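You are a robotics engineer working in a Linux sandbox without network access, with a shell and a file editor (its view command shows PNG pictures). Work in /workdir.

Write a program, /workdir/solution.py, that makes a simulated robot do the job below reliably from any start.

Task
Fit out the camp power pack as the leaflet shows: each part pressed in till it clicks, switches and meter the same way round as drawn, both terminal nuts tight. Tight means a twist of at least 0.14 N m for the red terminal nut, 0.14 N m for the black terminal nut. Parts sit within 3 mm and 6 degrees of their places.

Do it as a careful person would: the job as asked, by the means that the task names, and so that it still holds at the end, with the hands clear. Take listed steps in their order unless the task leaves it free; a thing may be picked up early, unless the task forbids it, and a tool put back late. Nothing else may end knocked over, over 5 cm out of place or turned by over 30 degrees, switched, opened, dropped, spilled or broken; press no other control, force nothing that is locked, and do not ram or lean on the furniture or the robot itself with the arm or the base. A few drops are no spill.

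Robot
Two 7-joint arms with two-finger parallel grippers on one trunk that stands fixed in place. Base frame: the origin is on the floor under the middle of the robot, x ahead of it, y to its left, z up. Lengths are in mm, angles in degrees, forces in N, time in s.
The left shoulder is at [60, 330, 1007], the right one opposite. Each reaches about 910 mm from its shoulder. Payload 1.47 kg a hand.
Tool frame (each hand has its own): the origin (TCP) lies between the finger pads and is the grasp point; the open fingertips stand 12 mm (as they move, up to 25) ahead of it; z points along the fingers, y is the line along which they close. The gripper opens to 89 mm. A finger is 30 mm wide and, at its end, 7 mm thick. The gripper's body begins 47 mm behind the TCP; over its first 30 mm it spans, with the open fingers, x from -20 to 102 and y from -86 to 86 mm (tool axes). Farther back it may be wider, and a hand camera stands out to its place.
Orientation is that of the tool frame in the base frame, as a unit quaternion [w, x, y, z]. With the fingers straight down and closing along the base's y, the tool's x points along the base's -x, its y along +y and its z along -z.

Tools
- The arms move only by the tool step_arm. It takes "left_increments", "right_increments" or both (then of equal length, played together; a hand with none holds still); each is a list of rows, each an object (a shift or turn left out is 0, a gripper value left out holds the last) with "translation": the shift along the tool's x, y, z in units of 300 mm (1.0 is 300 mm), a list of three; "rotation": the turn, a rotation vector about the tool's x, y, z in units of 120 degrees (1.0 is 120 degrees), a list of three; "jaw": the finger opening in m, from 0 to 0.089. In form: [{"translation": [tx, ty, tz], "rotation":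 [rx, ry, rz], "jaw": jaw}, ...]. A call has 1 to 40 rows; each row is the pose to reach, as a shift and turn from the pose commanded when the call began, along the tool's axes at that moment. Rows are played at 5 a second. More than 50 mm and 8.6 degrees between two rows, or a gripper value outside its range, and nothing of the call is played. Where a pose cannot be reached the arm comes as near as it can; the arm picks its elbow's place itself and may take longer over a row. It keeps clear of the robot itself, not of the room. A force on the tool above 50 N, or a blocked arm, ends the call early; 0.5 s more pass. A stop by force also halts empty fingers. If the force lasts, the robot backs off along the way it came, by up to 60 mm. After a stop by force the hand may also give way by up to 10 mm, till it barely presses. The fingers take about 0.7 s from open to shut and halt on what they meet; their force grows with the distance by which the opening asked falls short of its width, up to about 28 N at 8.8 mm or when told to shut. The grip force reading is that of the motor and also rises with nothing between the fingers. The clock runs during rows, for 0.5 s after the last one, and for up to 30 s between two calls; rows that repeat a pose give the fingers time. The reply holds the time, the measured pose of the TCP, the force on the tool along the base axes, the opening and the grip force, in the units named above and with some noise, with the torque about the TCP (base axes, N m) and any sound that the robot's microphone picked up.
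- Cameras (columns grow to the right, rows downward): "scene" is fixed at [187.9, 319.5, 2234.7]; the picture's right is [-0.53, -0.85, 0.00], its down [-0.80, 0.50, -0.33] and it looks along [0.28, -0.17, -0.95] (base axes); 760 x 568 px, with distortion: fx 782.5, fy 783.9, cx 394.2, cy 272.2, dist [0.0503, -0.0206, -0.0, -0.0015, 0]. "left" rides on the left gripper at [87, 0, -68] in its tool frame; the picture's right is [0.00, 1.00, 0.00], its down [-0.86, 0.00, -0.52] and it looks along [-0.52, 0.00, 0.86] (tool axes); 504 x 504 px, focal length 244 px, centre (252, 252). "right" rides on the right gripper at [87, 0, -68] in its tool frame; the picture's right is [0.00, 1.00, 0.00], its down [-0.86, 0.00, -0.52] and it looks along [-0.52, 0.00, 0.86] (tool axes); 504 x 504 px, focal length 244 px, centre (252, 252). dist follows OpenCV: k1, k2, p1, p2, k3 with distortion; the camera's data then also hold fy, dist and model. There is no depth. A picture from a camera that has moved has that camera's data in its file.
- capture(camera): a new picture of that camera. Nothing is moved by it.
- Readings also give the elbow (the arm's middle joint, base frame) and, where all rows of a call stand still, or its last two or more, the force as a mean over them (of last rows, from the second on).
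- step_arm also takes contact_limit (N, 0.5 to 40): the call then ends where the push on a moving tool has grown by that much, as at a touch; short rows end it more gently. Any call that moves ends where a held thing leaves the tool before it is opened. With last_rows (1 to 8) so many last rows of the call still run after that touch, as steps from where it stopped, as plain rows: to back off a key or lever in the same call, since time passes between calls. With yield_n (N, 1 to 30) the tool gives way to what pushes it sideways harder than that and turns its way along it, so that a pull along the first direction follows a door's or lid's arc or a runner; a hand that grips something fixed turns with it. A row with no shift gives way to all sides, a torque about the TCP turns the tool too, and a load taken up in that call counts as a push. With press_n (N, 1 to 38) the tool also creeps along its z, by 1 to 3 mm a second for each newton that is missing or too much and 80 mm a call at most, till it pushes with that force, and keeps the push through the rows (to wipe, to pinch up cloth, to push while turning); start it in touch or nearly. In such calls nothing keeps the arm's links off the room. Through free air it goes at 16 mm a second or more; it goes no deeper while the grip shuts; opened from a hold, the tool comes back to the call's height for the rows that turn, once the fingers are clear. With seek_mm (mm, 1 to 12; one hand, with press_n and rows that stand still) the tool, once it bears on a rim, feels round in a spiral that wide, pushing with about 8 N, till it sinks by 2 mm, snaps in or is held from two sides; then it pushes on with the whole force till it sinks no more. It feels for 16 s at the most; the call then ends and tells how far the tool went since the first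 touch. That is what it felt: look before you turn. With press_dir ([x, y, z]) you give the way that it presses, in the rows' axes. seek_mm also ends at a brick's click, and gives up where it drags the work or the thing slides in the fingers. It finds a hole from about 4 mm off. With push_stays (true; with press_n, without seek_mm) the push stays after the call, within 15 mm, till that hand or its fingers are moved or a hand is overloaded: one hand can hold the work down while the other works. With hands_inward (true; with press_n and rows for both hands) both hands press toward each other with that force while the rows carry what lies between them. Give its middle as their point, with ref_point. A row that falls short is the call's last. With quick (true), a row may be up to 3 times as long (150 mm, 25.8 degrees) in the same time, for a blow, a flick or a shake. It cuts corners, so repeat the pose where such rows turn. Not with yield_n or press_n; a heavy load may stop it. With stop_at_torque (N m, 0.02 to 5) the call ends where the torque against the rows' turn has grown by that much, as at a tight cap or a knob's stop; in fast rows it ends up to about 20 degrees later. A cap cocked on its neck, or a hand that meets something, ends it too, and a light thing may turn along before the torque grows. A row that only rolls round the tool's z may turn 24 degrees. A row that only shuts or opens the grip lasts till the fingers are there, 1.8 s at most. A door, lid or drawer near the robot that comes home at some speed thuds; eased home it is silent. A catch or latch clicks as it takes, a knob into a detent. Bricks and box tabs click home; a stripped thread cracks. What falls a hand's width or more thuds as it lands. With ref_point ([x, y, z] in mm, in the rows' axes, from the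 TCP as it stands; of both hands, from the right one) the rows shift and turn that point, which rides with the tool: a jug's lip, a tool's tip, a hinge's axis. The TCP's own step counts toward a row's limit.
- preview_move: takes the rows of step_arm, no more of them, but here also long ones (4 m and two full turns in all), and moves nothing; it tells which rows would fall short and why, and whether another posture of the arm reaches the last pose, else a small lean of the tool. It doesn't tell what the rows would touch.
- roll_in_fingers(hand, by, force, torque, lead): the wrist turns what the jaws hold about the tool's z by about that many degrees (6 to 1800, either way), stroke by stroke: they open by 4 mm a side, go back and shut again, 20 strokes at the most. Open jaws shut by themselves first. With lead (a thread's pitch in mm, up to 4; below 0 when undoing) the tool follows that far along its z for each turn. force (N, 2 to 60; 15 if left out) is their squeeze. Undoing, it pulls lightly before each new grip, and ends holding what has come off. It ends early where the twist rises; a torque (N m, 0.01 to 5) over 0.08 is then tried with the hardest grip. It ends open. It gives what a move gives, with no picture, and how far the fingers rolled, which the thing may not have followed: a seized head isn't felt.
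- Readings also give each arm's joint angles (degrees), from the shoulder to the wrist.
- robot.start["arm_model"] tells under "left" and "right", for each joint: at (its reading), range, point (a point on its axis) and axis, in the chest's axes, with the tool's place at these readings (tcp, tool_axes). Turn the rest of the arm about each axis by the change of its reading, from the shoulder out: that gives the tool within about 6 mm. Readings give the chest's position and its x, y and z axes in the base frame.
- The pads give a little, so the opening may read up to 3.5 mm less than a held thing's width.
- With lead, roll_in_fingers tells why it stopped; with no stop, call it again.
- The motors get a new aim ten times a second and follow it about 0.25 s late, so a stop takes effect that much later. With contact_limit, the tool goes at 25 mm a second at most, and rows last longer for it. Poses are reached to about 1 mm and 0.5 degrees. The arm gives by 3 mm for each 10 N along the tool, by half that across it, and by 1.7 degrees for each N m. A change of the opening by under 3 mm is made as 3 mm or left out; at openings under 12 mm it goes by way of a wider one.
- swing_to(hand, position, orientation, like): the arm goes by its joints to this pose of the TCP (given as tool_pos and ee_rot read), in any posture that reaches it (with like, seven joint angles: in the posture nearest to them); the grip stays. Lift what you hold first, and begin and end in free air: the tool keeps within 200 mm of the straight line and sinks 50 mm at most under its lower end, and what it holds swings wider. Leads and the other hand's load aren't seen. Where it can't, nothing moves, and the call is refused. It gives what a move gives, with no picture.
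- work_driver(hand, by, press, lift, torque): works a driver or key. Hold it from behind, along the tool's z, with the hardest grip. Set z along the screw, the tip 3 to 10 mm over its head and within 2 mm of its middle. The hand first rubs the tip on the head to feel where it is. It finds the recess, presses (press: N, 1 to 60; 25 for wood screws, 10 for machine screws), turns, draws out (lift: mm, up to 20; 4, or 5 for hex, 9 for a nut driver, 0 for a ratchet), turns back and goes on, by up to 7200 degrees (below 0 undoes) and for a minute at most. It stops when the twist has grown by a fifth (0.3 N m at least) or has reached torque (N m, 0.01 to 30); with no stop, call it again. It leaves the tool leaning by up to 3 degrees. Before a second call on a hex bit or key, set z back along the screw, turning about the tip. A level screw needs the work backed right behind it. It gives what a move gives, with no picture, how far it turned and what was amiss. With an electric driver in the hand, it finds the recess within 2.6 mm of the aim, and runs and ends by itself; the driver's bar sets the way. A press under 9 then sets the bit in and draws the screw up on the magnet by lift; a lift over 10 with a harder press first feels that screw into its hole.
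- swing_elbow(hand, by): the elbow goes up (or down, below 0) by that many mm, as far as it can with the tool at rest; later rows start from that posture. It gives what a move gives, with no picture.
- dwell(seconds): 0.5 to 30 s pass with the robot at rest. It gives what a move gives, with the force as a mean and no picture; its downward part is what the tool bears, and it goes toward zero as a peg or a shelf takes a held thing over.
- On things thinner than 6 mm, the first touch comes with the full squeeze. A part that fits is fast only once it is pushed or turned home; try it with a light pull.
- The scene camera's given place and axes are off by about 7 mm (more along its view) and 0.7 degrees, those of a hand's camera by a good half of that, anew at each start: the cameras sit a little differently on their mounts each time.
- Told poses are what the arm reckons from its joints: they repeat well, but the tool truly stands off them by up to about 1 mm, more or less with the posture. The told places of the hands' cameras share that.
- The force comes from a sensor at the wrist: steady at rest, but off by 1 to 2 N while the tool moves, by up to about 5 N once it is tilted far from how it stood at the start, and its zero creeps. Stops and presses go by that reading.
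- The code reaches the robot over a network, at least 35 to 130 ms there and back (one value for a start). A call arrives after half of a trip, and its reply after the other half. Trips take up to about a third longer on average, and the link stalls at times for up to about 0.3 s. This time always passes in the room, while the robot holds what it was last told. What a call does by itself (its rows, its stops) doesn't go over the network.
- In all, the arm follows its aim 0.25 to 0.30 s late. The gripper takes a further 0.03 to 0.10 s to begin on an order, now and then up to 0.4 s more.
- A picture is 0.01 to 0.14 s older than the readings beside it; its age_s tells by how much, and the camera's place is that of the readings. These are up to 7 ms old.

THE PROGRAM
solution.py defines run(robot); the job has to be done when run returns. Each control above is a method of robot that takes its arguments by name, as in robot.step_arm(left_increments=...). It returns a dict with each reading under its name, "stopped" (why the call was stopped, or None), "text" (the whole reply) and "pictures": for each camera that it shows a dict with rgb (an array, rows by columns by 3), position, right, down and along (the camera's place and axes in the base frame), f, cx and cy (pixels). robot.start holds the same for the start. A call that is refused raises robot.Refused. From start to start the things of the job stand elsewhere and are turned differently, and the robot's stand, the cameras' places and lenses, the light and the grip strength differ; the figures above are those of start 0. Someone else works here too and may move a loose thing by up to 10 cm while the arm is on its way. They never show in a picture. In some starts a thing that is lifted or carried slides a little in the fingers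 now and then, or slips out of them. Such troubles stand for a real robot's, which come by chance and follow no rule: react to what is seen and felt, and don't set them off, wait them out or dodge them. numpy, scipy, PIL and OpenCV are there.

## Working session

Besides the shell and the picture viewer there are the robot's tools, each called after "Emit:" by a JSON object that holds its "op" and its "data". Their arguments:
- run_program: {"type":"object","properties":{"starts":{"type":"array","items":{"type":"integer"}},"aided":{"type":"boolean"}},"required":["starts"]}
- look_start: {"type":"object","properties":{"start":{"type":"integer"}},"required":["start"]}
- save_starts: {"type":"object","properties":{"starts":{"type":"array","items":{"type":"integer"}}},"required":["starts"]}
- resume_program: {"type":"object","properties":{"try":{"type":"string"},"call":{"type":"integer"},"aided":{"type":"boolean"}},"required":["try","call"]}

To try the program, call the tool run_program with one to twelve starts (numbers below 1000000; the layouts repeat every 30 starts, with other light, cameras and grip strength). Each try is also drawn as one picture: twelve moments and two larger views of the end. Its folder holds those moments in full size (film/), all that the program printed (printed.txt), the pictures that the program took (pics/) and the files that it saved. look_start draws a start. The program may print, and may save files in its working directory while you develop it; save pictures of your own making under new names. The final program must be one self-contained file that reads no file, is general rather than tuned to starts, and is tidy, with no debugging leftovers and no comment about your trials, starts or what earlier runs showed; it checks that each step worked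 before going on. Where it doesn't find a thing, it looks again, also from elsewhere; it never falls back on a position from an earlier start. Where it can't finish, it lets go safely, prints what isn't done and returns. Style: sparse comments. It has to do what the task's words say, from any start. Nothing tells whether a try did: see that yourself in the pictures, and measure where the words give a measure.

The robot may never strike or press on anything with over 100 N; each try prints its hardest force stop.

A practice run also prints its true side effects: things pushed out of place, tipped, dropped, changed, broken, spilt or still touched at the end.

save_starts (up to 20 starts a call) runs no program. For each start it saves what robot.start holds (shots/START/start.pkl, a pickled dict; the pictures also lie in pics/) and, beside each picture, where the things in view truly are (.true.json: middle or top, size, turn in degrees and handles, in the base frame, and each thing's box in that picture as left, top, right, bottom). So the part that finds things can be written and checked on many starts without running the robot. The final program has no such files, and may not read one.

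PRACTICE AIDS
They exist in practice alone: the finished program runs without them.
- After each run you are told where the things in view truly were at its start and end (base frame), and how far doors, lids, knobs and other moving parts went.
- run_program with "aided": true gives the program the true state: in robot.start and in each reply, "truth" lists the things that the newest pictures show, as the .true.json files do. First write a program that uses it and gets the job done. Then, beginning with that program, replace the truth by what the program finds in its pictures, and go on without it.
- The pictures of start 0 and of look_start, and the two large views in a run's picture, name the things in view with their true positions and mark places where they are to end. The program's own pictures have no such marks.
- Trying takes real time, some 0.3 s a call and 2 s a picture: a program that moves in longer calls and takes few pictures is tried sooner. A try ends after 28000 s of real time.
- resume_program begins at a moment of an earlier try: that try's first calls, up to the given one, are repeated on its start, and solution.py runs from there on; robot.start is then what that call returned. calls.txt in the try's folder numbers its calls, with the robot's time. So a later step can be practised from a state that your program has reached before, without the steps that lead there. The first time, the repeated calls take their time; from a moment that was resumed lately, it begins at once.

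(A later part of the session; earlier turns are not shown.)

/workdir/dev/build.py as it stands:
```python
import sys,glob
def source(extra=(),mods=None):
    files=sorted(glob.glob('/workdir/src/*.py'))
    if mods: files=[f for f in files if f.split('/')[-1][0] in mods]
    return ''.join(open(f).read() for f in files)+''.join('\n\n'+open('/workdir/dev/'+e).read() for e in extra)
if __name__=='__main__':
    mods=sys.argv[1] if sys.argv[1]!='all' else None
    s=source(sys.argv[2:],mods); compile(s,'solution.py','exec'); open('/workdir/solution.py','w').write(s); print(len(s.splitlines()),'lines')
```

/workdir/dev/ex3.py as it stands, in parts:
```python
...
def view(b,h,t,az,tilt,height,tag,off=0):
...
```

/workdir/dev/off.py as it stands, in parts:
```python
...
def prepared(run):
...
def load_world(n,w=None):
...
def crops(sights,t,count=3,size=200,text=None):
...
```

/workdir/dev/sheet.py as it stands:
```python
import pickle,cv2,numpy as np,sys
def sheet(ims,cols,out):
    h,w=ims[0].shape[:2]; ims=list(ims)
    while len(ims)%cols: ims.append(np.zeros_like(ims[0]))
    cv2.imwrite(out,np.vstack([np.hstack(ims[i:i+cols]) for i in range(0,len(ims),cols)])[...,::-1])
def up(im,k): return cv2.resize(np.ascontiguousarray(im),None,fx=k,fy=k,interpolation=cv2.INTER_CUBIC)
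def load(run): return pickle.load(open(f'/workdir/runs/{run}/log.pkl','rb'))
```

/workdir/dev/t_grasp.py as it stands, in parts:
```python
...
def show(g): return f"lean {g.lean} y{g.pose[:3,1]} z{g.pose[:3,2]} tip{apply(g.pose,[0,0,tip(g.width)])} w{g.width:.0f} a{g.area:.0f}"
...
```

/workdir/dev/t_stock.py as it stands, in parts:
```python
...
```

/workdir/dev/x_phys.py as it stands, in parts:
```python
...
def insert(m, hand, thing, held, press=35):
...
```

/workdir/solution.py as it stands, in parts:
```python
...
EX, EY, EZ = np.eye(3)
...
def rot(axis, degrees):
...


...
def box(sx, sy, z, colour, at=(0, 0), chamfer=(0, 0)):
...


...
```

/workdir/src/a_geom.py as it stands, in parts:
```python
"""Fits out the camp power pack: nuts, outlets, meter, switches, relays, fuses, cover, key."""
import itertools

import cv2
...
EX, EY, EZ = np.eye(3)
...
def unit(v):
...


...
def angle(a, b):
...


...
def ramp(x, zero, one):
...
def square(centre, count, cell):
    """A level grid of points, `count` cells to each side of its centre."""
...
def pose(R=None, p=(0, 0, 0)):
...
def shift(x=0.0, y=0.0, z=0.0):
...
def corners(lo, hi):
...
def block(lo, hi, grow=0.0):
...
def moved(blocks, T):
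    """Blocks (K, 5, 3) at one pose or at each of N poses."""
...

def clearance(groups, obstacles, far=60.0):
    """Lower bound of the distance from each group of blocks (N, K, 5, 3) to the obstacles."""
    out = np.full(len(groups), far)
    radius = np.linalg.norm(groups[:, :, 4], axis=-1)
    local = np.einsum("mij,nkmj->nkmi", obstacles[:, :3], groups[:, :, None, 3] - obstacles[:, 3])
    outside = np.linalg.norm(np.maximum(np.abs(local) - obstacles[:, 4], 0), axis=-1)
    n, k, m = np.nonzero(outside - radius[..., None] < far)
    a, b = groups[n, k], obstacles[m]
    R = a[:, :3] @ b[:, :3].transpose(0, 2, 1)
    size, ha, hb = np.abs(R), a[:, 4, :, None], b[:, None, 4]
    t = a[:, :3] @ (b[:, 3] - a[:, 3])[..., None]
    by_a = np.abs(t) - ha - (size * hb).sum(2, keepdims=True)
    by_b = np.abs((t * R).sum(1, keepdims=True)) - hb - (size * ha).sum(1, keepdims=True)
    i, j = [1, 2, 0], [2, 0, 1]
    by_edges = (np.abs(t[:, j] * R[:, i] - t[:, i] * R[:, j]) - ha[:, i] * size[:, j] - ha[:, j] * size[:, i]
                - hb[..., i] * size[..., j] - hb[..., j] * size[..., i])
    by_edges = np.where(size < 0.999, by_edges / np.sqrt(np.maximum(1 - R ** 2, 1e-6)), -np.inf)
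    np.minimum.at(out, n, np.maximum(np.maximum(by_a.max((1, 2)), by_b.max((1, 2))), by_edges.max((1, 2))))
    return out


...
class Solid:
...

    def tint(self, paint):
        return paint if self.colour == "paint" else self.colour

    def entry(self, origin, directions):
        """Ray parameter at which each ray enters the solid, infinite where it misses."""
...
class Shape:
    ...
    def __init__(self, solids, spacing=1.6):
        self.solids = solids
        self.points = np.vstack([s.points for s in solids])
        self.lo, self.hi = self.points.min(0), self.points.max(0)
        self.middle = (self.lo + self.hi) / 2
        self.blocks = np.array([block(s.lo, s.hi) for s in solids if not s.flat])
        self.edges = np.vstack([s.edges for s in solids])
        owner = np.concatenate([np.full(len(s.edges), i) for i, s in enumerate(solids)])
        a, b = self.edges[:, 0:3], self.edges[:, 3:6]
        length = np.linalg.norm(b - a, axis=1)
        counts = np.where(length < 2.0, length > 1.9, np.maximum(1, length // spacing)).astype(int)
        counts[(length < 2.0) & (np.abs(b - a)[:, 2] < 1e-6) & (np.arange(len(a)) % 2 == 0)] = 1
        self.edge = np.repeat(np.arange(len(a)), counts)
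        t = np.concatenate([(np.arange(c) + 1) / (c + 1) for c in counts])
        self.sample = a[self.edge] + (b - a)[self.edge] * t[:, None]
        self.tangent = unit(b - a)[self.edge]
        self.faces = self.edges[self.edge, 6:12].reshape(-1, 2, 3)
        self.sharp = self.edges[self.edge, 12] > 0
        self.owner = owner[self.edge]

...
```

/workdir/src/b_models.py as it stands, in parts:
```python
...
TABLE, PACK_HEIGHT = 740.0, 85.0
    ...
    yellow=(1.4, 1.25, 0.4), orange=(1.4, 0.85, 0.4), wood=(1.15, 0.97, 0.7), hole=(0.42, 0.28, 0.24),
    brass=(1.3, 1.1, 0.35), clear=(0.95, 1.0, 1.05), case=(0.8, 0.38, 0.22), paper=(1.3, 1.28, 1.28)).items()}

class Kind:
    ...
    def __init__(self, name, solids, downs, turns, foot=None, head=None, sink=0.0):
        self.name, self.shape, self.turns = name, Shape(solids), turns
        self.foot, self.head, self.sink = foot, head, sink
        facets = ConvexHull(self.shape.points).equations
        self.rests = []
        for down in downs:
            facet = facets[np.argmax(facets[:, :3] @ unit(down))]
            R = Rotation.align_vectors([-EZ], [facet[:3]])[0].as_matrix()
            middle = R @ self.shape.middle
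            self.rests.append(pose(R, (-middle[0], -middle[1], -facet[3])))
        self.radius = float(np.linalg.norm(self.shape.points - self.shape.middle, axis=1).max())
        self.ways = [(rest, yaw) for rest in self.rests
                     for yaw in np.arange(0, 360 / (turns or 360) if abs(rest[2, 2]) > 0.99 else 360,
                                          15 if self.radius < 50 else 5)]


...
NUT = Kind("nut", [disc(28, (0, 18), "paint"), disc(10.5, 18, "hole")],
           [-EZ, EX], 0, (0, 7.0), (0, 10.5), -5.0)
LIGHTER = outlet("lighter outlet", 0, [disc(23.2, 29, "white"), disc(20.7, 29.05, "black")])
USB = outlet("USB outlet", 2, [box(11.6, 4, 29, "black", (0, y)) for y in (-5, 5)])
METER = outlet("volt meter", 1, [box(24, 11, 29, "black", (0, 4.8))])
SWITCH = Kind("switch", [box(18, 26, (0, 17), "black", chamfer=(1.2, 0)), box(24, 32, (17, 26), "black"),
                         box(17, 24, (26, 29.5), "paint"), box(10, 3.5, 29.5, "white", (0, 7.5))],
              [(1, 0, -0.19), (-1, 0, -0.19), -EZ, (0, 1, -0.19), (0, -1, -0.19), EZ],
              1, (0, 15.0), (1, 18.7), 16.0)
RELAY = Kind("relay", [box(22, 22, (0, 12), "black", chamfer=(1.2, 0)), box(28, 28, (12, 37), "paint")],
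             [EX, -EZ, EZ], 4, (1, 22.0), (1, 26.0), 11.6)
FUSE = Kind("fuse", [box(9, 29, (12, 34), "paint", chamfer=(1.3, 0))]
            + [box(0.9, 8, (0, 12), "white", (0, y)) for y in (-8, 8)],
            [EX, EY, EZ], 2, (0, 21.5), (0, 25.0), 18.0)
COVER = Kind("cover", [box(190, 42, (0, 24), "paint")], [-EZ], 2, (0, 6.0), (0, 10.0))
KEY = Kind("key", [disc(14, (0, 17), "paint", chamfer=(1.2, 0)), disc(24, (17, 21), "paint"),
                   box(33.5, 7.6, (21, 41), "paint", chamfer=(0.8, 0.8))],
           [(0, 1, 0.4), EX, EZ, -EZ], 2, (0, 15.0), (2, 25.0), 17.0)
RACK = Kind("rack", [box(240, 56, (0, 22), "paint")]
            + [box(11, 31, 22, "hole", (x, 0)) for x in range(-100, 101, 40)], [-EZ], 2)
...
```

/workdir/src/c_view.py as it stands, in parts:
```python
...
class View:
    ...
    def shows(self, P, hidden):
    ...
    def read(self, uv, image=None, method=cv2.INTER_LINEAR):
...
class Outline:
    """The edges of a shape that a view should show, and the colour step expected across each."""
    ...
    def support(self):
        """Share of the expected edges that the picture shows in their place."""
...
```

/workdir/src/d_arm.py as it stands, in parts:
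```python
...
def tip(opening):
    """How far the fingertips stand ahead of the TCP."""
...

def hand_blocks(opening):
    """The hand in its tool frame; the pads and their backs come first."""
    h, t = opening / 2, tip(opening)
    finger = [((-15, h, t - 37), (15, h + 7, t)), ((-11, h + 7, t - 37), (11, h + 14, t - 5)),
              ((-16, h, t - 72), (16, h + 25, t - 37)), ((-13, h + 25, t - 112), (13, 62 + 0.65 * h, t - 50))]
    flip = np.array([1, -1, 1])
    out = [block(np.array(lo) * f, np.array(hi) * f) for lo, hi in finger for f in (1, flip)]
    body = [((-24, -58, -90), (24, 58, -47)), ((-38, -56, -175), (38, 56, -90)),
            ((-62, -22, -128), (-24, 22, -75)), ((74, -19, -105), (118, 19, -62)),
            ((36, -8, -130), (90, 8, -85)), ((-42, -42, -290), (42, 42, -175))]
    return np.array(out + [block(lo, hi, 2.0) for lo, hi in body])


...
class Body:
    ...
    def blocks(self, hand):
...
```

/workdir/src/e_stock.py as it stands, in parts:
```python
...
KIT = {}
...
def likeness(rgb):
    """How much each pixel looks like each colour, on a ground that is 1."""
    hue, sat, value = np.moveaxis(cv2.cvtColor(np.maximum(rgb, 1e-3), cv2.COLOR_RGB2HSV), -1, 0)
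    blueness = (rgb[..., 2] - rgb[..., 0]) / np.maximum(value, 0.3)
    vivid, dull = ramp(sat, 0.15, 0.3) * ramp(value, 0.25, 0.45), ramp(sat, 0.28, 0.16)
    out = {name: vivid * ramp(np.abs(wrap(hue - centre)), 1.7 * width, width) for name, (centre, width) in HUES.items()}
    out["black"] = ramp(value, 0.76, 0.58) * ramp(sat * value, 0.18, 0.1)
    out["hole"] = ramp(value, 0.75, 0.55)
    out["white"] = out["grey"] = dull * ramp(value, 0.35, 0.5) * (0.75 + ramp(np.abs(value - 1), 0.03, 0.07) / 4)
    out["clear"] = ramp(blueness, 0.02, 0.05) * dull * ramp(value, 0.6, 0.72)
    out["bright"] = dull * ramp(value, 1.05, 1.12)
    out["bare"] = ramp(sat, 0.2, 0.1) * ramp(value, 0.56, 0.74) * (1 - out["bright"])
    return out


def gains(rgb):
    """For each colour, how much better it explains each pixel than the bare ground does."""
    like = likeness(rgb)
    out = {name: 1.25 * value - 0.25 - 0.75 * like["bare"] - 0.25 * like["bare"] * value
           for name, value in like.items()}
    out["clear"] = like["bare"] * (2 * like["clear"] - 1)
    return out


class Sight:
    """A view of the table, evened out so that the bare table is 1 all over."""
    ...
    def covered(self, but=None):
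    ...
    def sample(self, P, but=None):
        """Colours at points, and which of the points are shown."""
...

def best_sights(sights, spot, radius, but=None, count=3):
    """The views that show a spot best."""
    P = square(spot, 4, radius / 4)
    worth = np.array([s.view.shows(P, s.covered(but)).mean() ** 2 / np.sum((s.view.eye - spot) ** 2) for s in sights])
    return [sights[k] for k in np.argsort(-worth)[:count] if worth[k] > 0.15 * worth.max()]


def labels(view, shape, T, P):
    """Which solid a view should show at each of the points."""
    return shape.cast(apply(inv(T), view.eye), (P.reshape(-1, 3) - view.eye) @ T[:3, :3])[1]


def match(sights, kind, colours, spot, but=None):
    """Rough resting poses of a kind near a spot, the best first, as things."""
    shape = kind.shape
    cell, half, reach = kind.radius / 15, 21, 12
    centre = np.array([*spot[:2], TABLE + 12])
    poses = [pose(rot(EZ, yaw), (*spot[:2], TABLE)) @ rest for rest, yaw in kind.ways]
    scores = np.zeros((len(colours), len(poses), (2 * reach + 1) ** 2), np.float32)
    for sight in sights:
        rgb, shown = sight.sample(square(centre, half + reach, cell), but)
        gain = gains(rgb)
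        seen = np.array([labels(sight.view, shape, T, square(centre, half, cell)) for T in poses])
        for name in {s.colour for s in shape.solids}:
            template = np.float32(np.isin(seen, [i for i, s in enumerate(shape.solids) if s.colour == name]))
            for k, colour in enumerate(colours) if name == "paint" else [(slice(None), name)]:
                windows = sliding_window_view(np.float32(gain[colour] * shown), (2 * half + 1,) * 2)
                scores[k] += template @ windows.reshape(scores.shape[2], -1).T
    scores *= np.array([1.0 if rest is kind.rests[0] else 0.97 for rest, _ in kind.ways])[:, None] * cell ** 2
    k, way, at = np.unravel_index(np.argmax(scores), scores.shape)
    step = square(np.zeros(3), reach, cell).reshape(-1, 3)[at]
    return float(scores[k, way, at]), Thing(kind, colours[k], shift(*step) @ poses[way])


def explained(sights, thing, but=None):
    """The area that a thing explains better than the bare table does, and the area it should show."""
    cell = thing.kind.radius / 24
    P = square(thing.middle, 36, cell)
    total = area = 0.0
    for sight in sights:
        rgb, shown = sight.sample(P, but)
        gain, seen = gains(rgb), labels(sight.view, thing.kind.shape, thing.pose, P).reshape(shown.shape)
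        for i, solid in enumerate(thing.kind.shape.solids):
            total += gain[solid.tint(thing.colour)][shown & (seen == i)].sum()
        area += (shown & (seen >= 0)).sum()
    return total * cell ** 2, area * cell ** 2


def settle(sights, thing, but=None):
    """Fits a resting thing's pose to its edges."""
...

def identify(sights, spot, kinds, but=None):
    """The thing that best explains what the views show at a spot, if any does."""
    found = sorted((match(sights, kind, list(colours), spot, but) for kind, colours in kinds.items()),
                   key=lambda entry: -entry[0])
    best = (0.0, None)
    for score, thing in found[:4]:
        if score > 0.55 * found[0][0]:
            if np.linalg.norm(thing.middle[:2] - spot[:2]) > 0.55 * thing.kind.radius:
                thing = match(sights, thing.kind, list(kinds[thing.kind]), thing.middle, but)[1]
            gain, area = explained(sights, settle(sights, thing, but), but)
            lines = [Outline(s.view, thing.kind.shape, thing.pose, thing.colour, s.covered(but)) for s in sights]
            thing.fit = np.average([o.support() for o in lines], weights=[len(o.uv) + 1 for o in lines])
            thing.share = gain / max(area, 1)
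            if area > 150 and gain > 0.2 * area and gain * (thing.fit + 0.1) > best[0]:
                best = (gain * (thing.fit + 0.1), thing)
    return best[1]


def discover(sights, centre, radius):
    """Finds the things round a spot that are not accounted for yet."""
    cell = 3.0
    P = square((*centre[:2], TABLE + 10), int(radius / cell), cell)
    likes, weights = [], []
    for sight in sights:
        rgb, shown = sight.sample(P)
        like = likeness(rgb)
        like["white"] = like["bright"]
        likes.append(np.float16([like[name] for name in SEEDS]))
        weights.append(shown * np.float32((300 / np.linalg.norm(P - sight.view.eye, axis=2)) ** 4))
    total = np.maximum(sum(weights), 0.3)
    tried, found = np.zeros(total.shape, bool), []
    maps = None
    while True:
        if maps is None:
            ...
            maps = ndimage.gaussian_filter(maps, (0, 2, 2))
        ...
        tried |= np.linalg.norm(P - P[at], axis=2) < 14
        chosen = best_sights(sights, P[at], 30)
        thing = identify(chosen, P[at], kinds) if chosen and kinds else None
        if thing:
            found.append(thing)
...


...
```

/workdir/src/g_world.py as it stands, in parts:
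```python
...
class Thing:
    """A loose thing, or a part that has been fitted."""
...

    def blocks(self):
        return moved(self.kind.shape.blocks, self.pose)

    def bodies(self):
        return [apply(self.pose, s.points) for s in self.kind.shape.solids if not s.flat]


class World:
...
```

View /tmp/a.png

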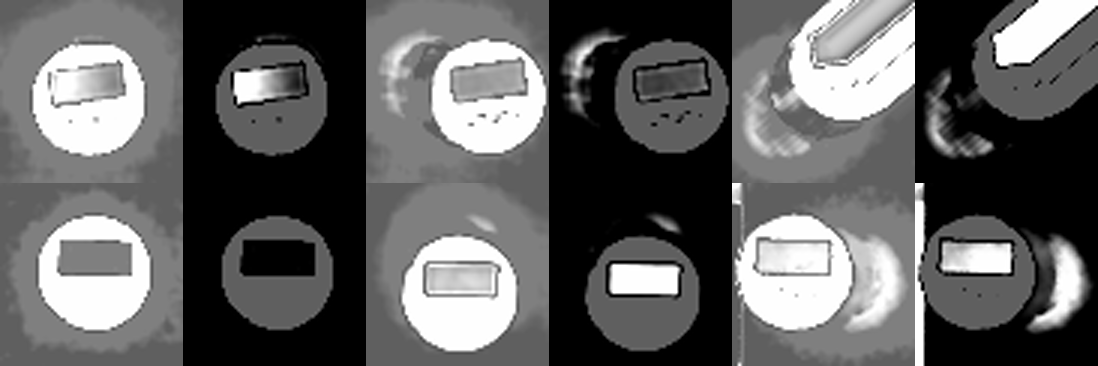

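```bash
cd /workdir; python - <<'E'
p='/workdir/src/b_models.py'; s=open(p).read()
s=s.replace('box(24, 11, 29, "black", (0, 4.8))','box(24, 11, 29, "glass", (0, 4.8))')
s=s.replace('brass=(1.3, 1.1, 0.35),','glass=(0.55, 0.52, 0.52), brass=(1.3, 1.1, 0.35),')
s=s.replace('''self.ways = [(rest, yaw) for rest in self.rests
''','''self.ways = [(k, yaw) for k, rest in enumerate(self.rests)
''')
open(p,'w').write(s)
p='/workdir/src/e_stock.py'; s=open(p).read()
s=s.replace('''    out["clear"] = like["bare"] * (2''','''    out["white"] = out["white"] - like["black"]
    out["glass"] = 0.6 - 1.4 * like["bright"] - 0.4 * like["bare"]
    out["clear"] = like["bare"] * (2''')
a=s.index('def best_sights'); b=s.index('def labels')
s=s[:a]+'''def best_sights(sights, spot, radius, but=None, count=3):
    """The views that show a spot best."""
    P = square(spot, 4, radius / 4)
    worth = np.array([(s.view.shows(P, s.covered(but)).mean() * (s.view.eye - spot)[2]) ** 2
                      / np.sum((s.view.eye - spot) ** 2) ** 2 for s in sights])
    return [sights[k] for k in np.argsort(-worth)[:count] if worth[k] > 0.15 * worth.max()]


'''+s[b:]
a=s.index('def match'); b=s.index('def explained')
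s=s[:a]+'''def match(sights, kind, colours, spot, but=None):
    """For each way that a kind can rest, its likeliest rough pose near a spot: (score, thing)."""
    shape = kind.shape
    cell, half, reach = kind.radius / 15, 21, 13
    centre = np.array([*spot[:2], TABLE + 12])
    poses = [pose(rot(EZ, yaw), (*spot[:2], TABLE)) @ kind.rests[k] for k, yaw in kind.ways]
    scores = np.zeros((len(poses), len(colours), (2 * reach + 1) ** 2), np.float32)
    for sight in sights:
        rgb, shown = sight.sample(square(centre, half + reach, cell), but)
        gain = gains(rgb)
        seen = np.array([labels(sight.view, shape, T, square(centre, half, cell)) for T in poses])
        for name in {s.colour for s in shape.solids}:
            template = np.float32(np.isin(seen, [i for i, s in enumerate(shape.solids) if s.colour == name]))
            for k, colour in enumerate(colours if name == "paint" else [name]):
                windows = sliding_window_view(np.float32(gain[colour] * shown), (2 * half + 1,) * 2)
                product = template @ windows.reshape(scores.shape[2], -1).T
                scores[:, slice(k, k + 1) if name == "paint" else slice(None)] += product[:, None]
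    steps, out = square(np.zeros(3), reach, cell).reshape(-1, 3), []
    for rest in range(len(kind.rests)):
        mine = np.flatnonzero([k == rest for k, _ in kind.ways])
        way, k, at = np.unravel_index(np.argmax(scores[mine]), scores[mine].shape)
        out.append((scores[mine[way], k, at] * cell ** 2 * (1.0 if rest < kind.usual else 0.85),
                    Thing(kind, colours[k], shift(*steps[at]) @ poses[mine[way]])))
    return out


'''+s[b:]
s=s.replace('''    """The area that a thing explains better than the bare table does, and the area it should show."""''','''    """The area that a thing explains better than the bare table, the area shown and the area hidden."""''')
s=s.replace('total = area = 0.0','total = area = unseen = 0.0').replace('''        area += (shown & (seen >= 0)).sum()
    return total * cell ** 2, area * cell ** 2''','''        area += (shown & (seen >= 0)).sum()
        unseen += (~shown & (seen >= 0)).sum()
    return np.array([total, area, unseen]) * cell ** 2''')
a=s.index('def identify'); b=s.index('def discover')
s=s[:a]+'''def identify(sights, spot, kinds, but=None):
    """The thing that best explains what the views show at a spot, if any does."""
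    found = []
    for kind, colours in kinds.items():
        chosen = best_sights(sights, spot, kind.radius, but)
        rough = match(chosen, kind, list(colours), spot, but) if chosen else []
        if rough and kind.radius > 50:
            chosen = best_sights(sights, rough[0][1].middle, kind.radius, but) or chosen
            rough = match(chosen, kind, list(colours), rough[0][1].middle, but)
        found += [(score / len(chosen), thing, chosen) for score, thing in rough]
    found.sort(key=lambda entry: -entry[0])
    best = (0.0, None)
    for score, thing, chosen in found[:5]:
        if score > 0.6 * found[0][0]:
            gain, area, unseen = explained(chosen, settle(chosen, thing, but), but) / len(chosen)
            lines = [Outline(s.view, thing.kind.shape, thing.pose, thing.colour, s.covered(but)) for s in chosen]
            thing.fit = np.average([o.support() for o in lines], weights=[len(o.uv) + 1 for o in lines])
            thing.share = gain / max(area, 1)
            plain = thing.fit > 0.3 and thing.share > 0.2 or thing.fit > 0.12 and thing.kind is COVER and thing.share > 0.4
            if plain and area > 0.6 * unseen and gain * (thing.fit + 0.1) > best[0]:
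                best = (gain * (thing.fit + 0.1), thing)
    return best[1]


'''+s[b:]
s=s.replace('''        chosen = best_sights(sights, P[at], 30)
        thing = identify(chosen, P[at], kinds) if chosen and kinds else None
''','''        thing = identify(sights, P[at], kinds)
''')
open(p,'w').write(s)
p='/workdir/src/b_models.py'; s=open(p).read()
s=s.replace('''        self.radius = float(''','''        self.usual = sum(abs(rest[2, 0]) > 0.9 for rest in self.rests[:2]) if abs(self.rests[0][2, 0]) > 0.9 else 1
        self.radius = float(''')
s+='''
'''
open(p,'w').write(s.rstrip()+'\n')
E
cd dev; python - <<'E'
from off import *
for k in KIT: print(k.name,k.usual,len(k.ways),round(k.radius,1))
E
export OMP_NUM_THREADS=1 OPENBLAS_NUM_THREADS=1; python t_stock.py 018 0 1 2 3 4 5 >/tmp/o1 & python t_stock.py 018 6 7 8 9 10 11; wait; cat /tmp/o1
```

```text
nut 1 25 16.7
lighter outlet 1 26 22.5
USB outlet 1 48 22.5
volt meter 1 72 22.5
switch 2 144 22.9
relay 1 36 27.1
fuse 1 60 22.8
cover 1 36 98.0
key 1 72 26.1
rack 1 36 123.7
block 1 6 37.3
6 24s missing {} extra {} bad [] max 1.4 mm yellow fuse, 23.4 deg yellow fuse lowfit [(0.45, 'wood rack'), (0.61, 'green switch')] share (0.52, 'black lighter outlet')
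7 20s missing {} extra {} bad [] max 1.7 mm blue USB outlet, 2.2 deg grey relay lowfit [(0.41, 'clear cover'), (0.49, 'grey relay')] share (0.38, 'black lighter outlet')
8 20s missing {} extra {} bad [] max 2.6 mm green fuse, 4.4 deg green switch lowfit [(0.45, 'black lighter outlet'), (0.46, 'wood rack')] share (0.32, 'black lighter outlet')
9 21s missing {'black lighter outlet': 1} extra {'grey relay': 1} bad [('black lighter outlet', ['grey relay'], array([ 753., -103.,  755.]))] max 1.6 mm white volt meter, 2.4 deg blue USB outlet lowfit [(0.33, 'grey relay'), (0.47, 'clear cover')] share (0.26, 'black lighter outlet')
10 20s missing {} extra {} bad [] max 1.2 mm yellow switch, 2.8 deg blue USB outlet lowfit [(0.37, 'wood rack'), (0.45, 'clear cover')] share (0.62, 'white volt meter')
11 20s missing {} extra {} bad [] max 1.2 mm black lighter outlet, 2.3 deg grey relay lowfit [(0.52, 'grey relay'), (0.53, 'clear cover')] share (0.6, 'black lighter outlet')
0 20s missing {} extra {} bad [] max 2.0 mm green fuse, 3.1 deg grey relay lowfit [(0.44, 'green switch'), (0.46, 'clear cover')] share (0.52, 'black lighter outlet')
1 21s missing {} extra {} bad [] max 2.0 mm red switch, 1.4 deg blue USB outlet lowfit [(0.46, 'wood rack'), (0.59, 'yellow fuse')] share (0.7, 'black lighter outlet')
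2 20s missing {} extra {} bad [] max 2.2 mm black lighter outlet, 1.1 deg grey relay lowfit [(0.49, 'wood rack'), (0.6, 'black lighter outlet')] share (0.52, 'black lighter outlet')
3 22s missing {} extra {} bad [] max 1.9 mm green switch, 2.8 deg blue USB outlet lowfit [(0.34, 'clear cover'), (0.41, 'wood rack')] share (0.51, 'black lighter outlet')
4 23s missing {} extra {} bad [] max 2.9 mm orange fuse, 4.2 deg grey relay lowfit [(0.34, 'clear cover'), (0.45, 'wood rack')] share (0.55, 'white volt meter')
5 21s missing {} extra {} bad [] max 1.5 mm red fuse, 5.9 deg blue USB outlet lowfit [(0.46, 'clear cover'), (0.54, 'wood rack')] share (0.48, 'black lighter outlet')
```

```bash
cd /workdir; python - <<'E'
p='/workdir/src/e_stock.py'; s=open(p).read()
s=s.replace('''    out["black"] = ramp(value, 0.76, 0.58) * ramp(sat * value, 0.18, 0.1)
    out["hole"] = ramp(value, 0.75, 0.55)
''','''    out["black"] = ramp(value, 0.9, 0.6) * ramp(sat * value, 0.18, 0.1)
    out["hole"] = ramp(value, 0.72, 0.55)
''')
s=s.replace('ramp(sat, 0.2, 0.1) * ramp(value, 0.56, 0.74)','ramp(sat, 0.2, 0.1) * ramp(value, 0.58, 0.88)')
s=s.replace('''        like["white"] = like["bright"]
''','''        like["white"], like["black"] = like["bright"], like["black"] * like["hole"]
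''')
s=s.replace('out["white"] = out["white"] - like["black"]','''out["grey"] = out["grey"] - 0.6 * like["black"]
    out["white"] = out["white"] - like["black"]''')
s=s.replace('out["clear"] = like["bare"] * (2 * like["clear"] - 1)','out["clear"] = like["grey"] * (1 - like["hole"]) * (2 * like["clear"] - 1)')
open(p,'w').write(s)
E
cd dev; export OMP_NUM_THREADS=1 OPENBLAS_NUM_THREADS=1; python t_stock.py 018 0 1 2 3 4 5 >/tmp/o1 & python t_stock.py 018 6 7 8 9 10 11; wait; cat /tmp/o1
cat > /tmp/t5.py <<'E'
import sys; sys.path.insert(0,'/workdir/dev')
from off import *
ims=[]
for n,kinds in ((3,(COVER,KEY)),(4,(COVER,RACK)),(9,(LIGHTER,)),(0,(KEY,NUT)),(10,(RACK,COVER,KEY))):
    b,vs=prepared(f'018_start{n}'); sights=[Sight(v,b.world) for v in vs]
    for t in load_world(n):
        if t.kind in kinds: ims+=crops(sights,t,2,300)
sheet(ims,6,'/tmp/a.png')
E
python /tmp/t5.py
```

```text
6 26s missing {} extra {} bad [] max 1.4 mm grey relay, 23.5 deg yellow fuse lowfit [(0.45, 'wood rack'), (0.61, 'green switch')] share (0.62, 'white volt meter')
7 21s missing {} extra {} bad [] max 1.7 mm blue USB outlet, 2.2 deg grey relay lowfit [(0.2, 'clear cover'), (0.49, 'grey relay')] share (0.53, 'black lighter outlet')
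8 21s missing {} extra {} bad [] max 2.6 mm green fuse, 4.3 deg green switch lowfit [(0.45, 'black lighter outlet'), (0.46, 'wood rack')] share (0.5, 'black lighter outlet')
9 19s missing {} extra {} bad [] max 1.6 mm white volt meter, 2.4 deg blue USB outlet lowfit [(0.47, 'clear cover'), (0.57, 'green fuse')] share (0.34, 'black lighter outlet')
10 20s missing {} extra {} bad [] max 1.2 mm yellow switch, 2.8 deg blue USB outlet lowfit [(0.37, 'wood rack'), (0.45, 'clear cover')] share (0.63, 'white volt meter')
11 21s missing {} extra {} bad [] max 1.2 mm black lighter outlet, 2.3 deg grey relay lowfit [(0.52, 'grey relay'), (0.53, 'clear cover')] share (0.68, 'black lighter outlet')
0 22s missing {} extra {} bad [] max 2.0 mm green fuse, 3.1 deg grey relay lowfit [(0.44, 'green switch'), (0.46, 'clear cover')] share (0.64, 'black lighter outlet')
1 23s missing {} extra {} bad [] max 2.0 mm red switch, 1.3 deg red switch lowfit [(0.46, 'wood rack'), (0.59, 'yellow fuse')] share (0.69, 'grey relay')
2 21s missing {} extra {} bad [] max 2.2 mm black lighter outlet, 1.2 deg grey relay lowfit [(0.49, 'wood rack'), (0.6, 'black lighter outlet')] share (0.64, 'black lighter outlet')
3 20s missing {} extra {} bad [] max 1.9 mm green switch, 3.4 deg blue USB outlet lowfit [(0.34, 'clear cover'), (0.41, 'wood rack')] share (0.63, 'black lighter outlet')
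4 20s missing {} extra {} bad [] max 2.9 mm orange fuse, 2.5 deg yellow fuse lowfit [(0.34, 'clear cover'), (0.45, 'wood rack')] share (0.56, 'white volt meter')
5 22s missing {} extra {} bad [] max 1.5 mm red fuse, 5.9 deg blue USB outlet lowfit [(0.46, 'clear cover'), (0.54, 'wood rack')] share (0.61, 'black lighter outlet')
```

View /tmp/a.png

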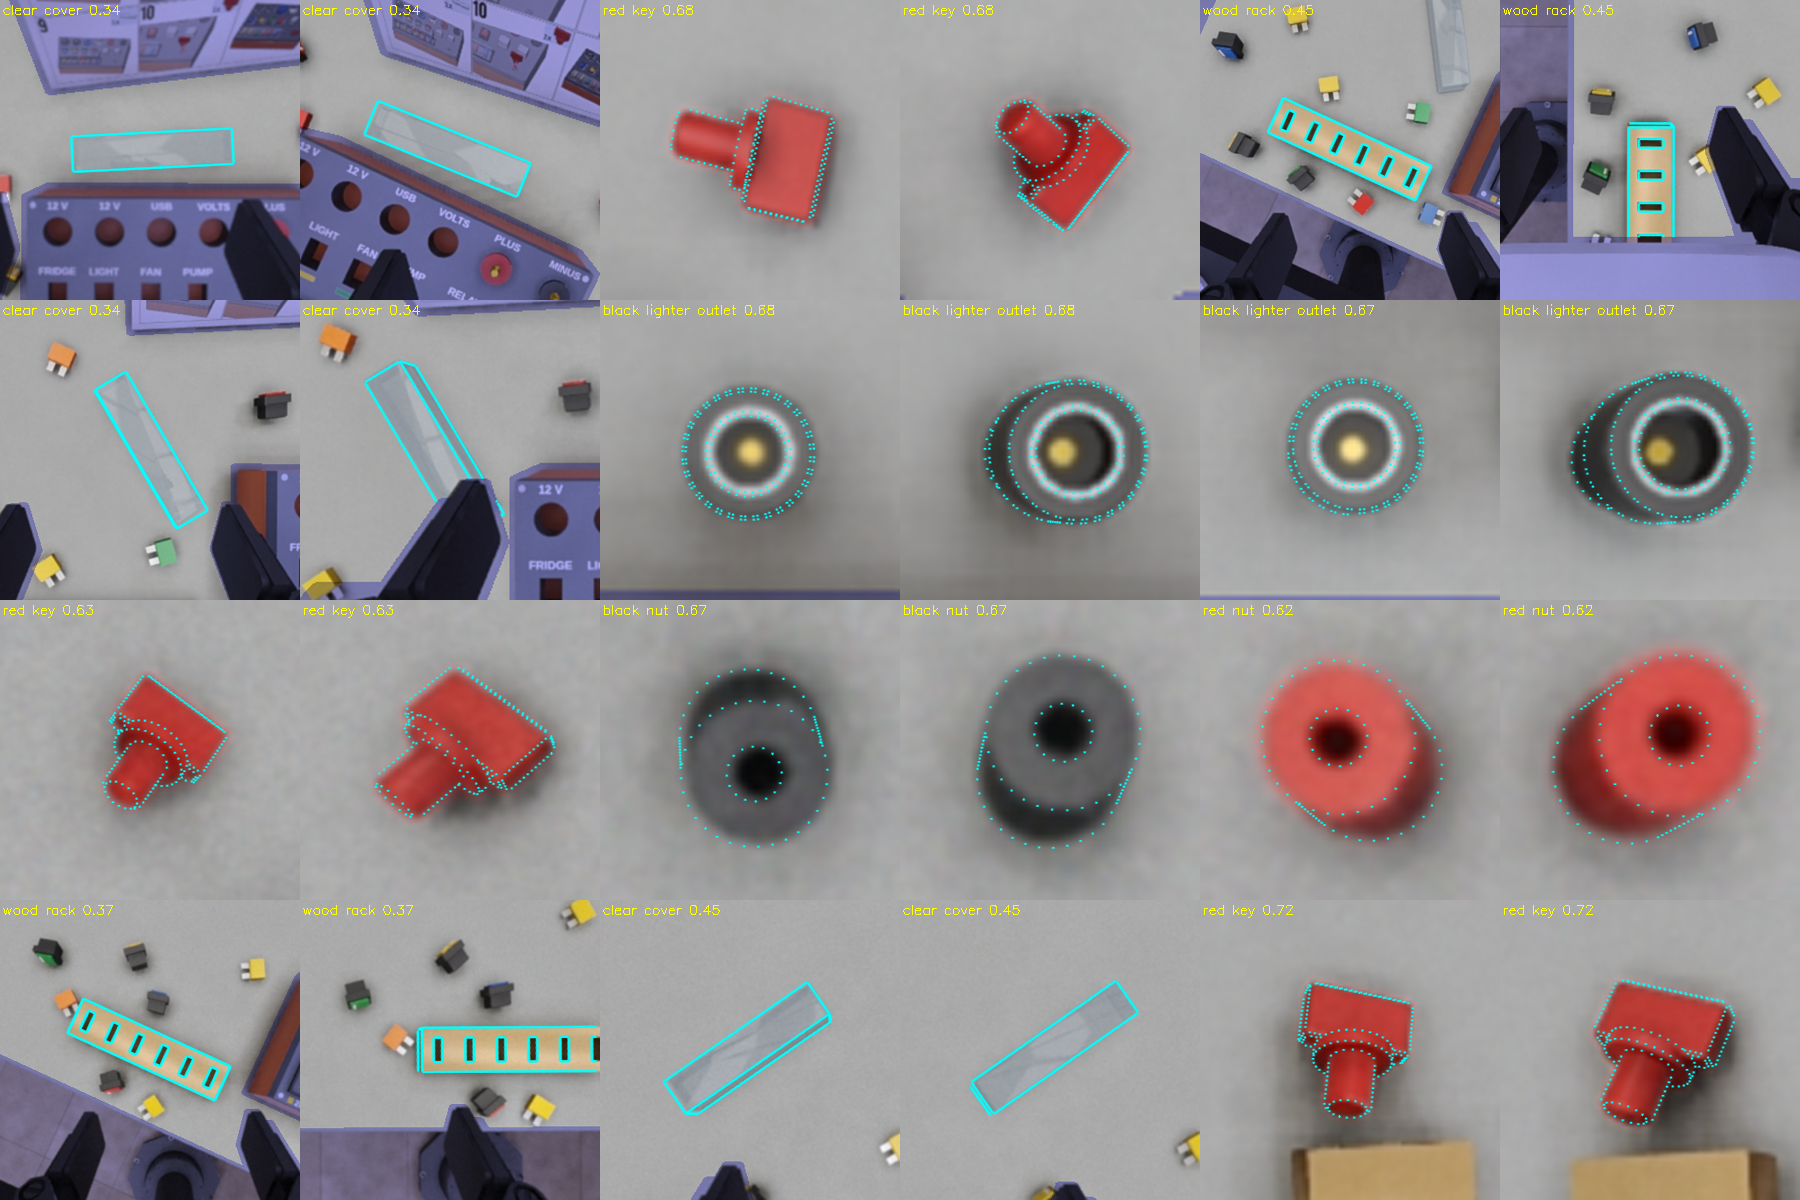

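```bash
cd /workdir; python - <<'E'
p='/workdir/src/a_geom.py'; s=open(p).read()
s=s.replace('import itertools\n','import functools\nimport itertools\n')
s=s.replace('''        self.blocks = np.array([block(s.lo, s.hi) for s in solids if not s.flat])
''','''        self.blocks = np.concatenate([s.blocks() for s in solids if not s.flat])
''')
s=s.replace('''    def tint(self, paint):''','''    def blocks(self):
        whole = block(self.lo, self.hi)
        if not self.round:
            return whole[None]
        return np.array([np.vstack([rot(EZ, turn), whole[3], whole[4] * (1, 0.4, 1)]) for turn in (0, 45, 90, 135)])

    def tint(self, paint):''')
s=s.replace('''def clearance(''','''def first_hit(blocks, origin, directions):
    """Ray parameter at which each ray first enters one of the blocks."""
    start = np.einsum("kij,kj->ki", blocks[:, :3], origin - blocks[:, 3])
    slope = np.einsum("kij,nj->nki", blocks[:, :3], directions) + 1e-9
    ends = np.array([(sign * blocks[:, 4] - start) / slope for sign in (1, -1)])
    first, last = ends.min(0).max(2), ends.max(0).min(2)
    return np.where((first < last) & (first > 0), first, np.inf).min(1)


def clearance(''')
open(p,'w').write(s)
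p='/workdir/src/d_arm.py'; s=open(p).read()
s=s.replace('def hand_blocks(opening):','@functools.lru_cache(maxsize=256)\ndef hand_blocks(opening):')
open(p,'w').write(s)
p='/workdir/src/b_models.py'; s=open(p).read()
s=s.replace('[-EZ, EX], 0, (0, 7.0), (0, 10.5), -5.0)','[-EZ, EX], 0, (0, 15.0), (0, 4.0), -5.0)')
open(p,'w').write(s)
E
cat > src/f_grasp.py <<'E'


# ---------------------------------------------------------------- grasps

class Grasp:
    """A tool pose in a part's frame, with the width and the area that the pads hold."""

    def __init__(self, T, width, area, lean, effort=0.0):
        self.pose, self.width, self.area, self.lean, self.effort = T, width, area, lean, effort
        self.cost = 60.0 / area + (lean / 22.0) ** 2 + effort

    def turned(self, S):
        return Grasp(S @ self.pose, self.width, self.area, self.lean, self.effort)


def bite(solid, closing, approach, walls, lean):
    """Places the pads over as much of a solid as the walls (normal, least height) allow."""
    R = np.column_stack([np.cross(closing, approach), closing, approach])
    centre, half = (solid.lo + solid.hi) / 2, (solid.hi - solid.lo) / 2
    endways = abs(closing[2]) > 0.9
    width = 2 * half[0] if solid.round and not endways else 2 * float(np.abs(closing) @ half)
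    if width > 60:
        return None
    first, second = (EX, EY) if endways else (EZ, np.cross(EZ, closing))
    line = solid.round and not endways
    spans = [min(float(np.abs(axis) @ half), 16) for axis in (first, second * (not line))]
    a, b = np.meshgrid(*[(np.arange(12) - 5.5) / 6 * s for s in spans])
    face = (np.outer(a, first) + np.outer(b, second)) @ R
    inset = 3.0 * line * np.abs(second @ R)
    dx, dz = np.arange(-27, 27.1, 0.5), np.arange(-14, 27, 0.5)
    in_x = np.clip(15.5 - inset[0] - np.abs(face[:, 0] - dx[:, None]), 0, 1)
    in_z = np.clip(19.0 - inset[2] - np.abs(face[:, 2] - dz[:, None] + 18.5), 0, 1)
    area = in_x @ in_z.T / len(face) * 4 * spans[0] * (spans[1] or 8)
    pads = corners((-15, -width / 2 - 12, -37), (15, width / 2 + 12, 0)) @ R.T + centre
    for normal, least in walls:
        along = normal @ R
        area = area * ((pads @ normal).min() + along[0] * dx[:, None] + along[2] * dz >= least)
    i, j = np.unravel_index(np.argmax(area * (1 - 0.002 * np.abs(dx)[:, None] - 0.001 * np.abs(dz))), area.shape)
    if area[i, j] < 36:
        return None
    return Grasp(pose(R, centre + R @ (dx[i], 0, dz[j] - tip(width))), width, area[i, j], lean, 1.5 * endways)


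def symmetries(kind):
    count = kind.turns or 24
    return np.array([pose(rot(EZ, 360 * k / count)) for k in range(count)])


@functools.lru_cache(maxsize=None)
def head_grasps(kind):
    """Grasps from above with which a part can be pressed in; one of each symmetric set."""
    solid = kind.shape.solids[kind.head[0]]
    out = []
    for turn in np.arange(0, 360 / (kind.turns or 24), 15 if solid.round else 90):
        closing = rot(EZ, turn) @ EY
        for lean in (0, 6, -6, 12, -12, 18, -18, 24, -24):
            out.append(bite(solid, closing, rot(closing, lean) @ -EZ, [(EZ, kind.head[1])], lean))
    return [g for g in out if g is not None]


@functools.lru_cache(maxsize=None)
def table_grasps(kind, rest, by_foot):
    """Grasps of a resting part: by its foot, leaving the head free, or anywhere firm."""
    up = kind.rests[rest][2, :3]
    solid = kind.shape.solids[(kind.foot if by_foot else kind.head)[0]]
    walls = [(up, (kind.shape.points @ up).min() + 1.7)] + [(-EZ, -kind.foot[1])] * by_foot
    if not solid.round:
        ways = [(solid, EX), (solid, EY)]
    elif abs(up[2]) > 0.9:
        ways = [(solid, rot(EZ, turn) @ EX) for turn in range(0, 180, 15)]
    else:
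        ways = [(solid, unit(np.cross(up, EZ)))]
    if not by_foot:
        low, high = kind.shape.lo[2], kind.shape.hi[2]
        ways.append((box(*(solid.hi - solid.lo)[:2] * 0.7, (low, high), "paint"), EZ))
    out = []
    for (part, closing), sign in itertools.product(ways, (1, -1)):
        if abs(closing @ up) < 0.4:
            down = unit(closing * (closing @ up) - up)
            for lean in (0, 10, -10, 20, -20, 30, -30, 38, -38, 46, -46):
                out.append(bite(part, sign * closing, rot(closing, lean) @ down, walls, lean))
    return [g for g in out if g is not None]
E
cd dev; cat > /tmp/t6.py <<'E'
import sys; sys.path.insert(0,'/workdir/dev')
from off import *
for kind,rest in ((FUSE,0),(SWITCH,0),(RELAY,0),(KEY,0),(LIGHTER,1),(NUT,1)):
    print(kind.name, 'heads',sorted({(round(g.width),round(g.area)) for g in head_grasps(kind) if g.lean==0}))
    for f in table_grasps(kind,rest,True):
        if f.pose[:3,0]@EZ<-1e-3 or abs(f.lean)>32: continue
        res={}
        for g in head_grasps(kind):
            if abs(g.lean)>12: continue
            for s in symmetries(kind):
                G=s@g.pose
                a=clearance(moved(hand_blocks(g.width+12),np.array([G@shift(0,0,-d) for d in (0,15,40)])),moved(hand_blocks(f.width+8),f.pose)).min()
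                k=(round(g.width),g.lean==0); res[k]=max(res.get(k,-99),round(a,1))
        print('   foot w%.0f area %.0f'%(f.width,f.area),'ang',round(angle(f.pose[:3,2],-EZ)),'cam->head',round(f.pose[2,0],1),res)
E
python /tmp/t6.py | sed 's/np.float64//g'
```

```text
fuse heads [(9, 266), (29, 83)]
   foot w29 area 64 ang 90 cam->head 1.0 {(29, True): (5.0), (29, False): (5.6), (9, True): (3.9), (9, False): (7.0)}
switch heads [(24, 219), (32, 169)]
   foot w26 area 162 ang 79 cam->head 1.0 {(32, True): (-8.2), (32, False): (8.6), (24, True): (-17.9), (24, False): (-17.9)}
   foot w26 area 73 ang 69 cam->head 0.9 {(32, True): (-22.1), (32, False): (-2.7), (24, True): (-34.0), (24, False): (-24.3)}
   foot w26 area 188 ang 89 cam->head 1.0 {(32, True): (5.5), (32, False): (6.9), (24, True): (4.9), (24, False): (4.9)}
   foot w26 area 132 ang 99 cam->head 1.0 {(32, True): (5.4), (32, False): (7.5), (24, True): (7.5), (24, False): (7.4)}
   foot w26 area 82 ang 109 cam->head 0.9 {(32, True): (5.5), (32, False): (8.7), (24, True): (8.6), (24, False): (8.5)}
relay heads [(28, 294)]
   foot w28 area 247 ang 90 cam->head 1.0 {(28, True): (5.5), (28, False): (5.9)}
   foot w28 area 144 ang 80 cam->head 1.0 {(28, True): (-9.8), (28, False): (8.4)}
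   foot w28 area 170 ang 100 cam->head 1.0 {(28, True): (9.4), (28, False): (9.4)}
   foot w28 area 56 ang 70 cam->head 0.9 {(28, True): (-22.6), (28, False): (-2.6)}
   foot w28 area 127 ang 110 cam->head 0.9 {(28, True): (12.2), (28, False): (12.2)}
   foot w28 area 99 ang 120 cam->head 0.9 {(28, True): (12.6), (28, False): (12.7)}
key heads [(8, 501), (34, 122)]
   foot w14 area 201 ang 113 cam->head 0.9 {(8, True): (11.0), (8, False): (11.0), (34, True): (11.4), (34, False): (12.5)}
   foot w14 area 215 ang 103 cam->head 1.0 {(8, True): (9.9), (8, False): (9.9), (34, True): (11.3), (34, False): (12.7)}
   foot w14 area 186 ang 123 cam->head 0.8 {(8, True): (12.7), (8, False): (12.7), (34, True): (11.6), (34, False): (12.5)}
   foot w14 area 227 ang 93 cam->head 1.0 {(8, True): (10.1), (8, False): (10.2), (34, True): (11.6), (34, False): (12.0)}
   foot w14 area 185 ang 133 cam->head 0.7 {(8, True): (13.9), (8, False): (13.9), (34, True): (11.5), (34, False): (12.1)}
   foot w14 area 184 ang 83 cam->head 1.0 {(8, True): (-7.6), (8, False): (-7.6), (34, True): (-2.4), (34, False): (13.7)}
   foot w14 area 150 ang 143 cam->head 0.6 {(8, True): (10.1), (8, False): (10.2), (34, True): (11.3), (34, False): (12.9)}
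lighter outlet heads [(36, 160)]
   foot w28 area 135 ang 76 cam->head 1.0 {(36, True): (-1.9), (36, False): (1.2)}
   foot w28 area 52 ang 66 cam->head 0.9 {(36, True): (-16.1), (36, False): (-6.6)}
   foot w28 area 198 ang 86 cam->head 1.0 {(36, True): (6.6), (36, False): (8.1)}
   foot w28 area 227 ang 96 cam->head 1.0 {(36, True): (8.2), (36, False): (10.2)}
   foot w28 area 54 ang 106 cam->head 1.0 {(36, True): (11.6), (36, False): (15.5)}
nut heads [(28, 222)]
   foot w28 area 240 ang 90 cam->head 1.0 {(28, True): (0.5), (28, False): (1.7)}
   foot w28 area 162 ang 80 cam->head 1.0 {(28, True): (-8.9), (28, False): (-2.9)}
   foot w28 area 216 ang 100 cam->head 1.0 {(28, True): (0.5), (28, False): (2.4)}
   foot w28 area 84 ang 70 cam->head 0.9 {(28, True): (-18.1), (28, False): (-8.2)}
   foot w28 area 176 ang 110 cam->head 0.9 {(28, True): (0.5), (28, False): (4.3)}
   foot w28 area 79 ang 120 cam->head 0.9 {(28, True): (1.0), (28, False): (6.2)}
```

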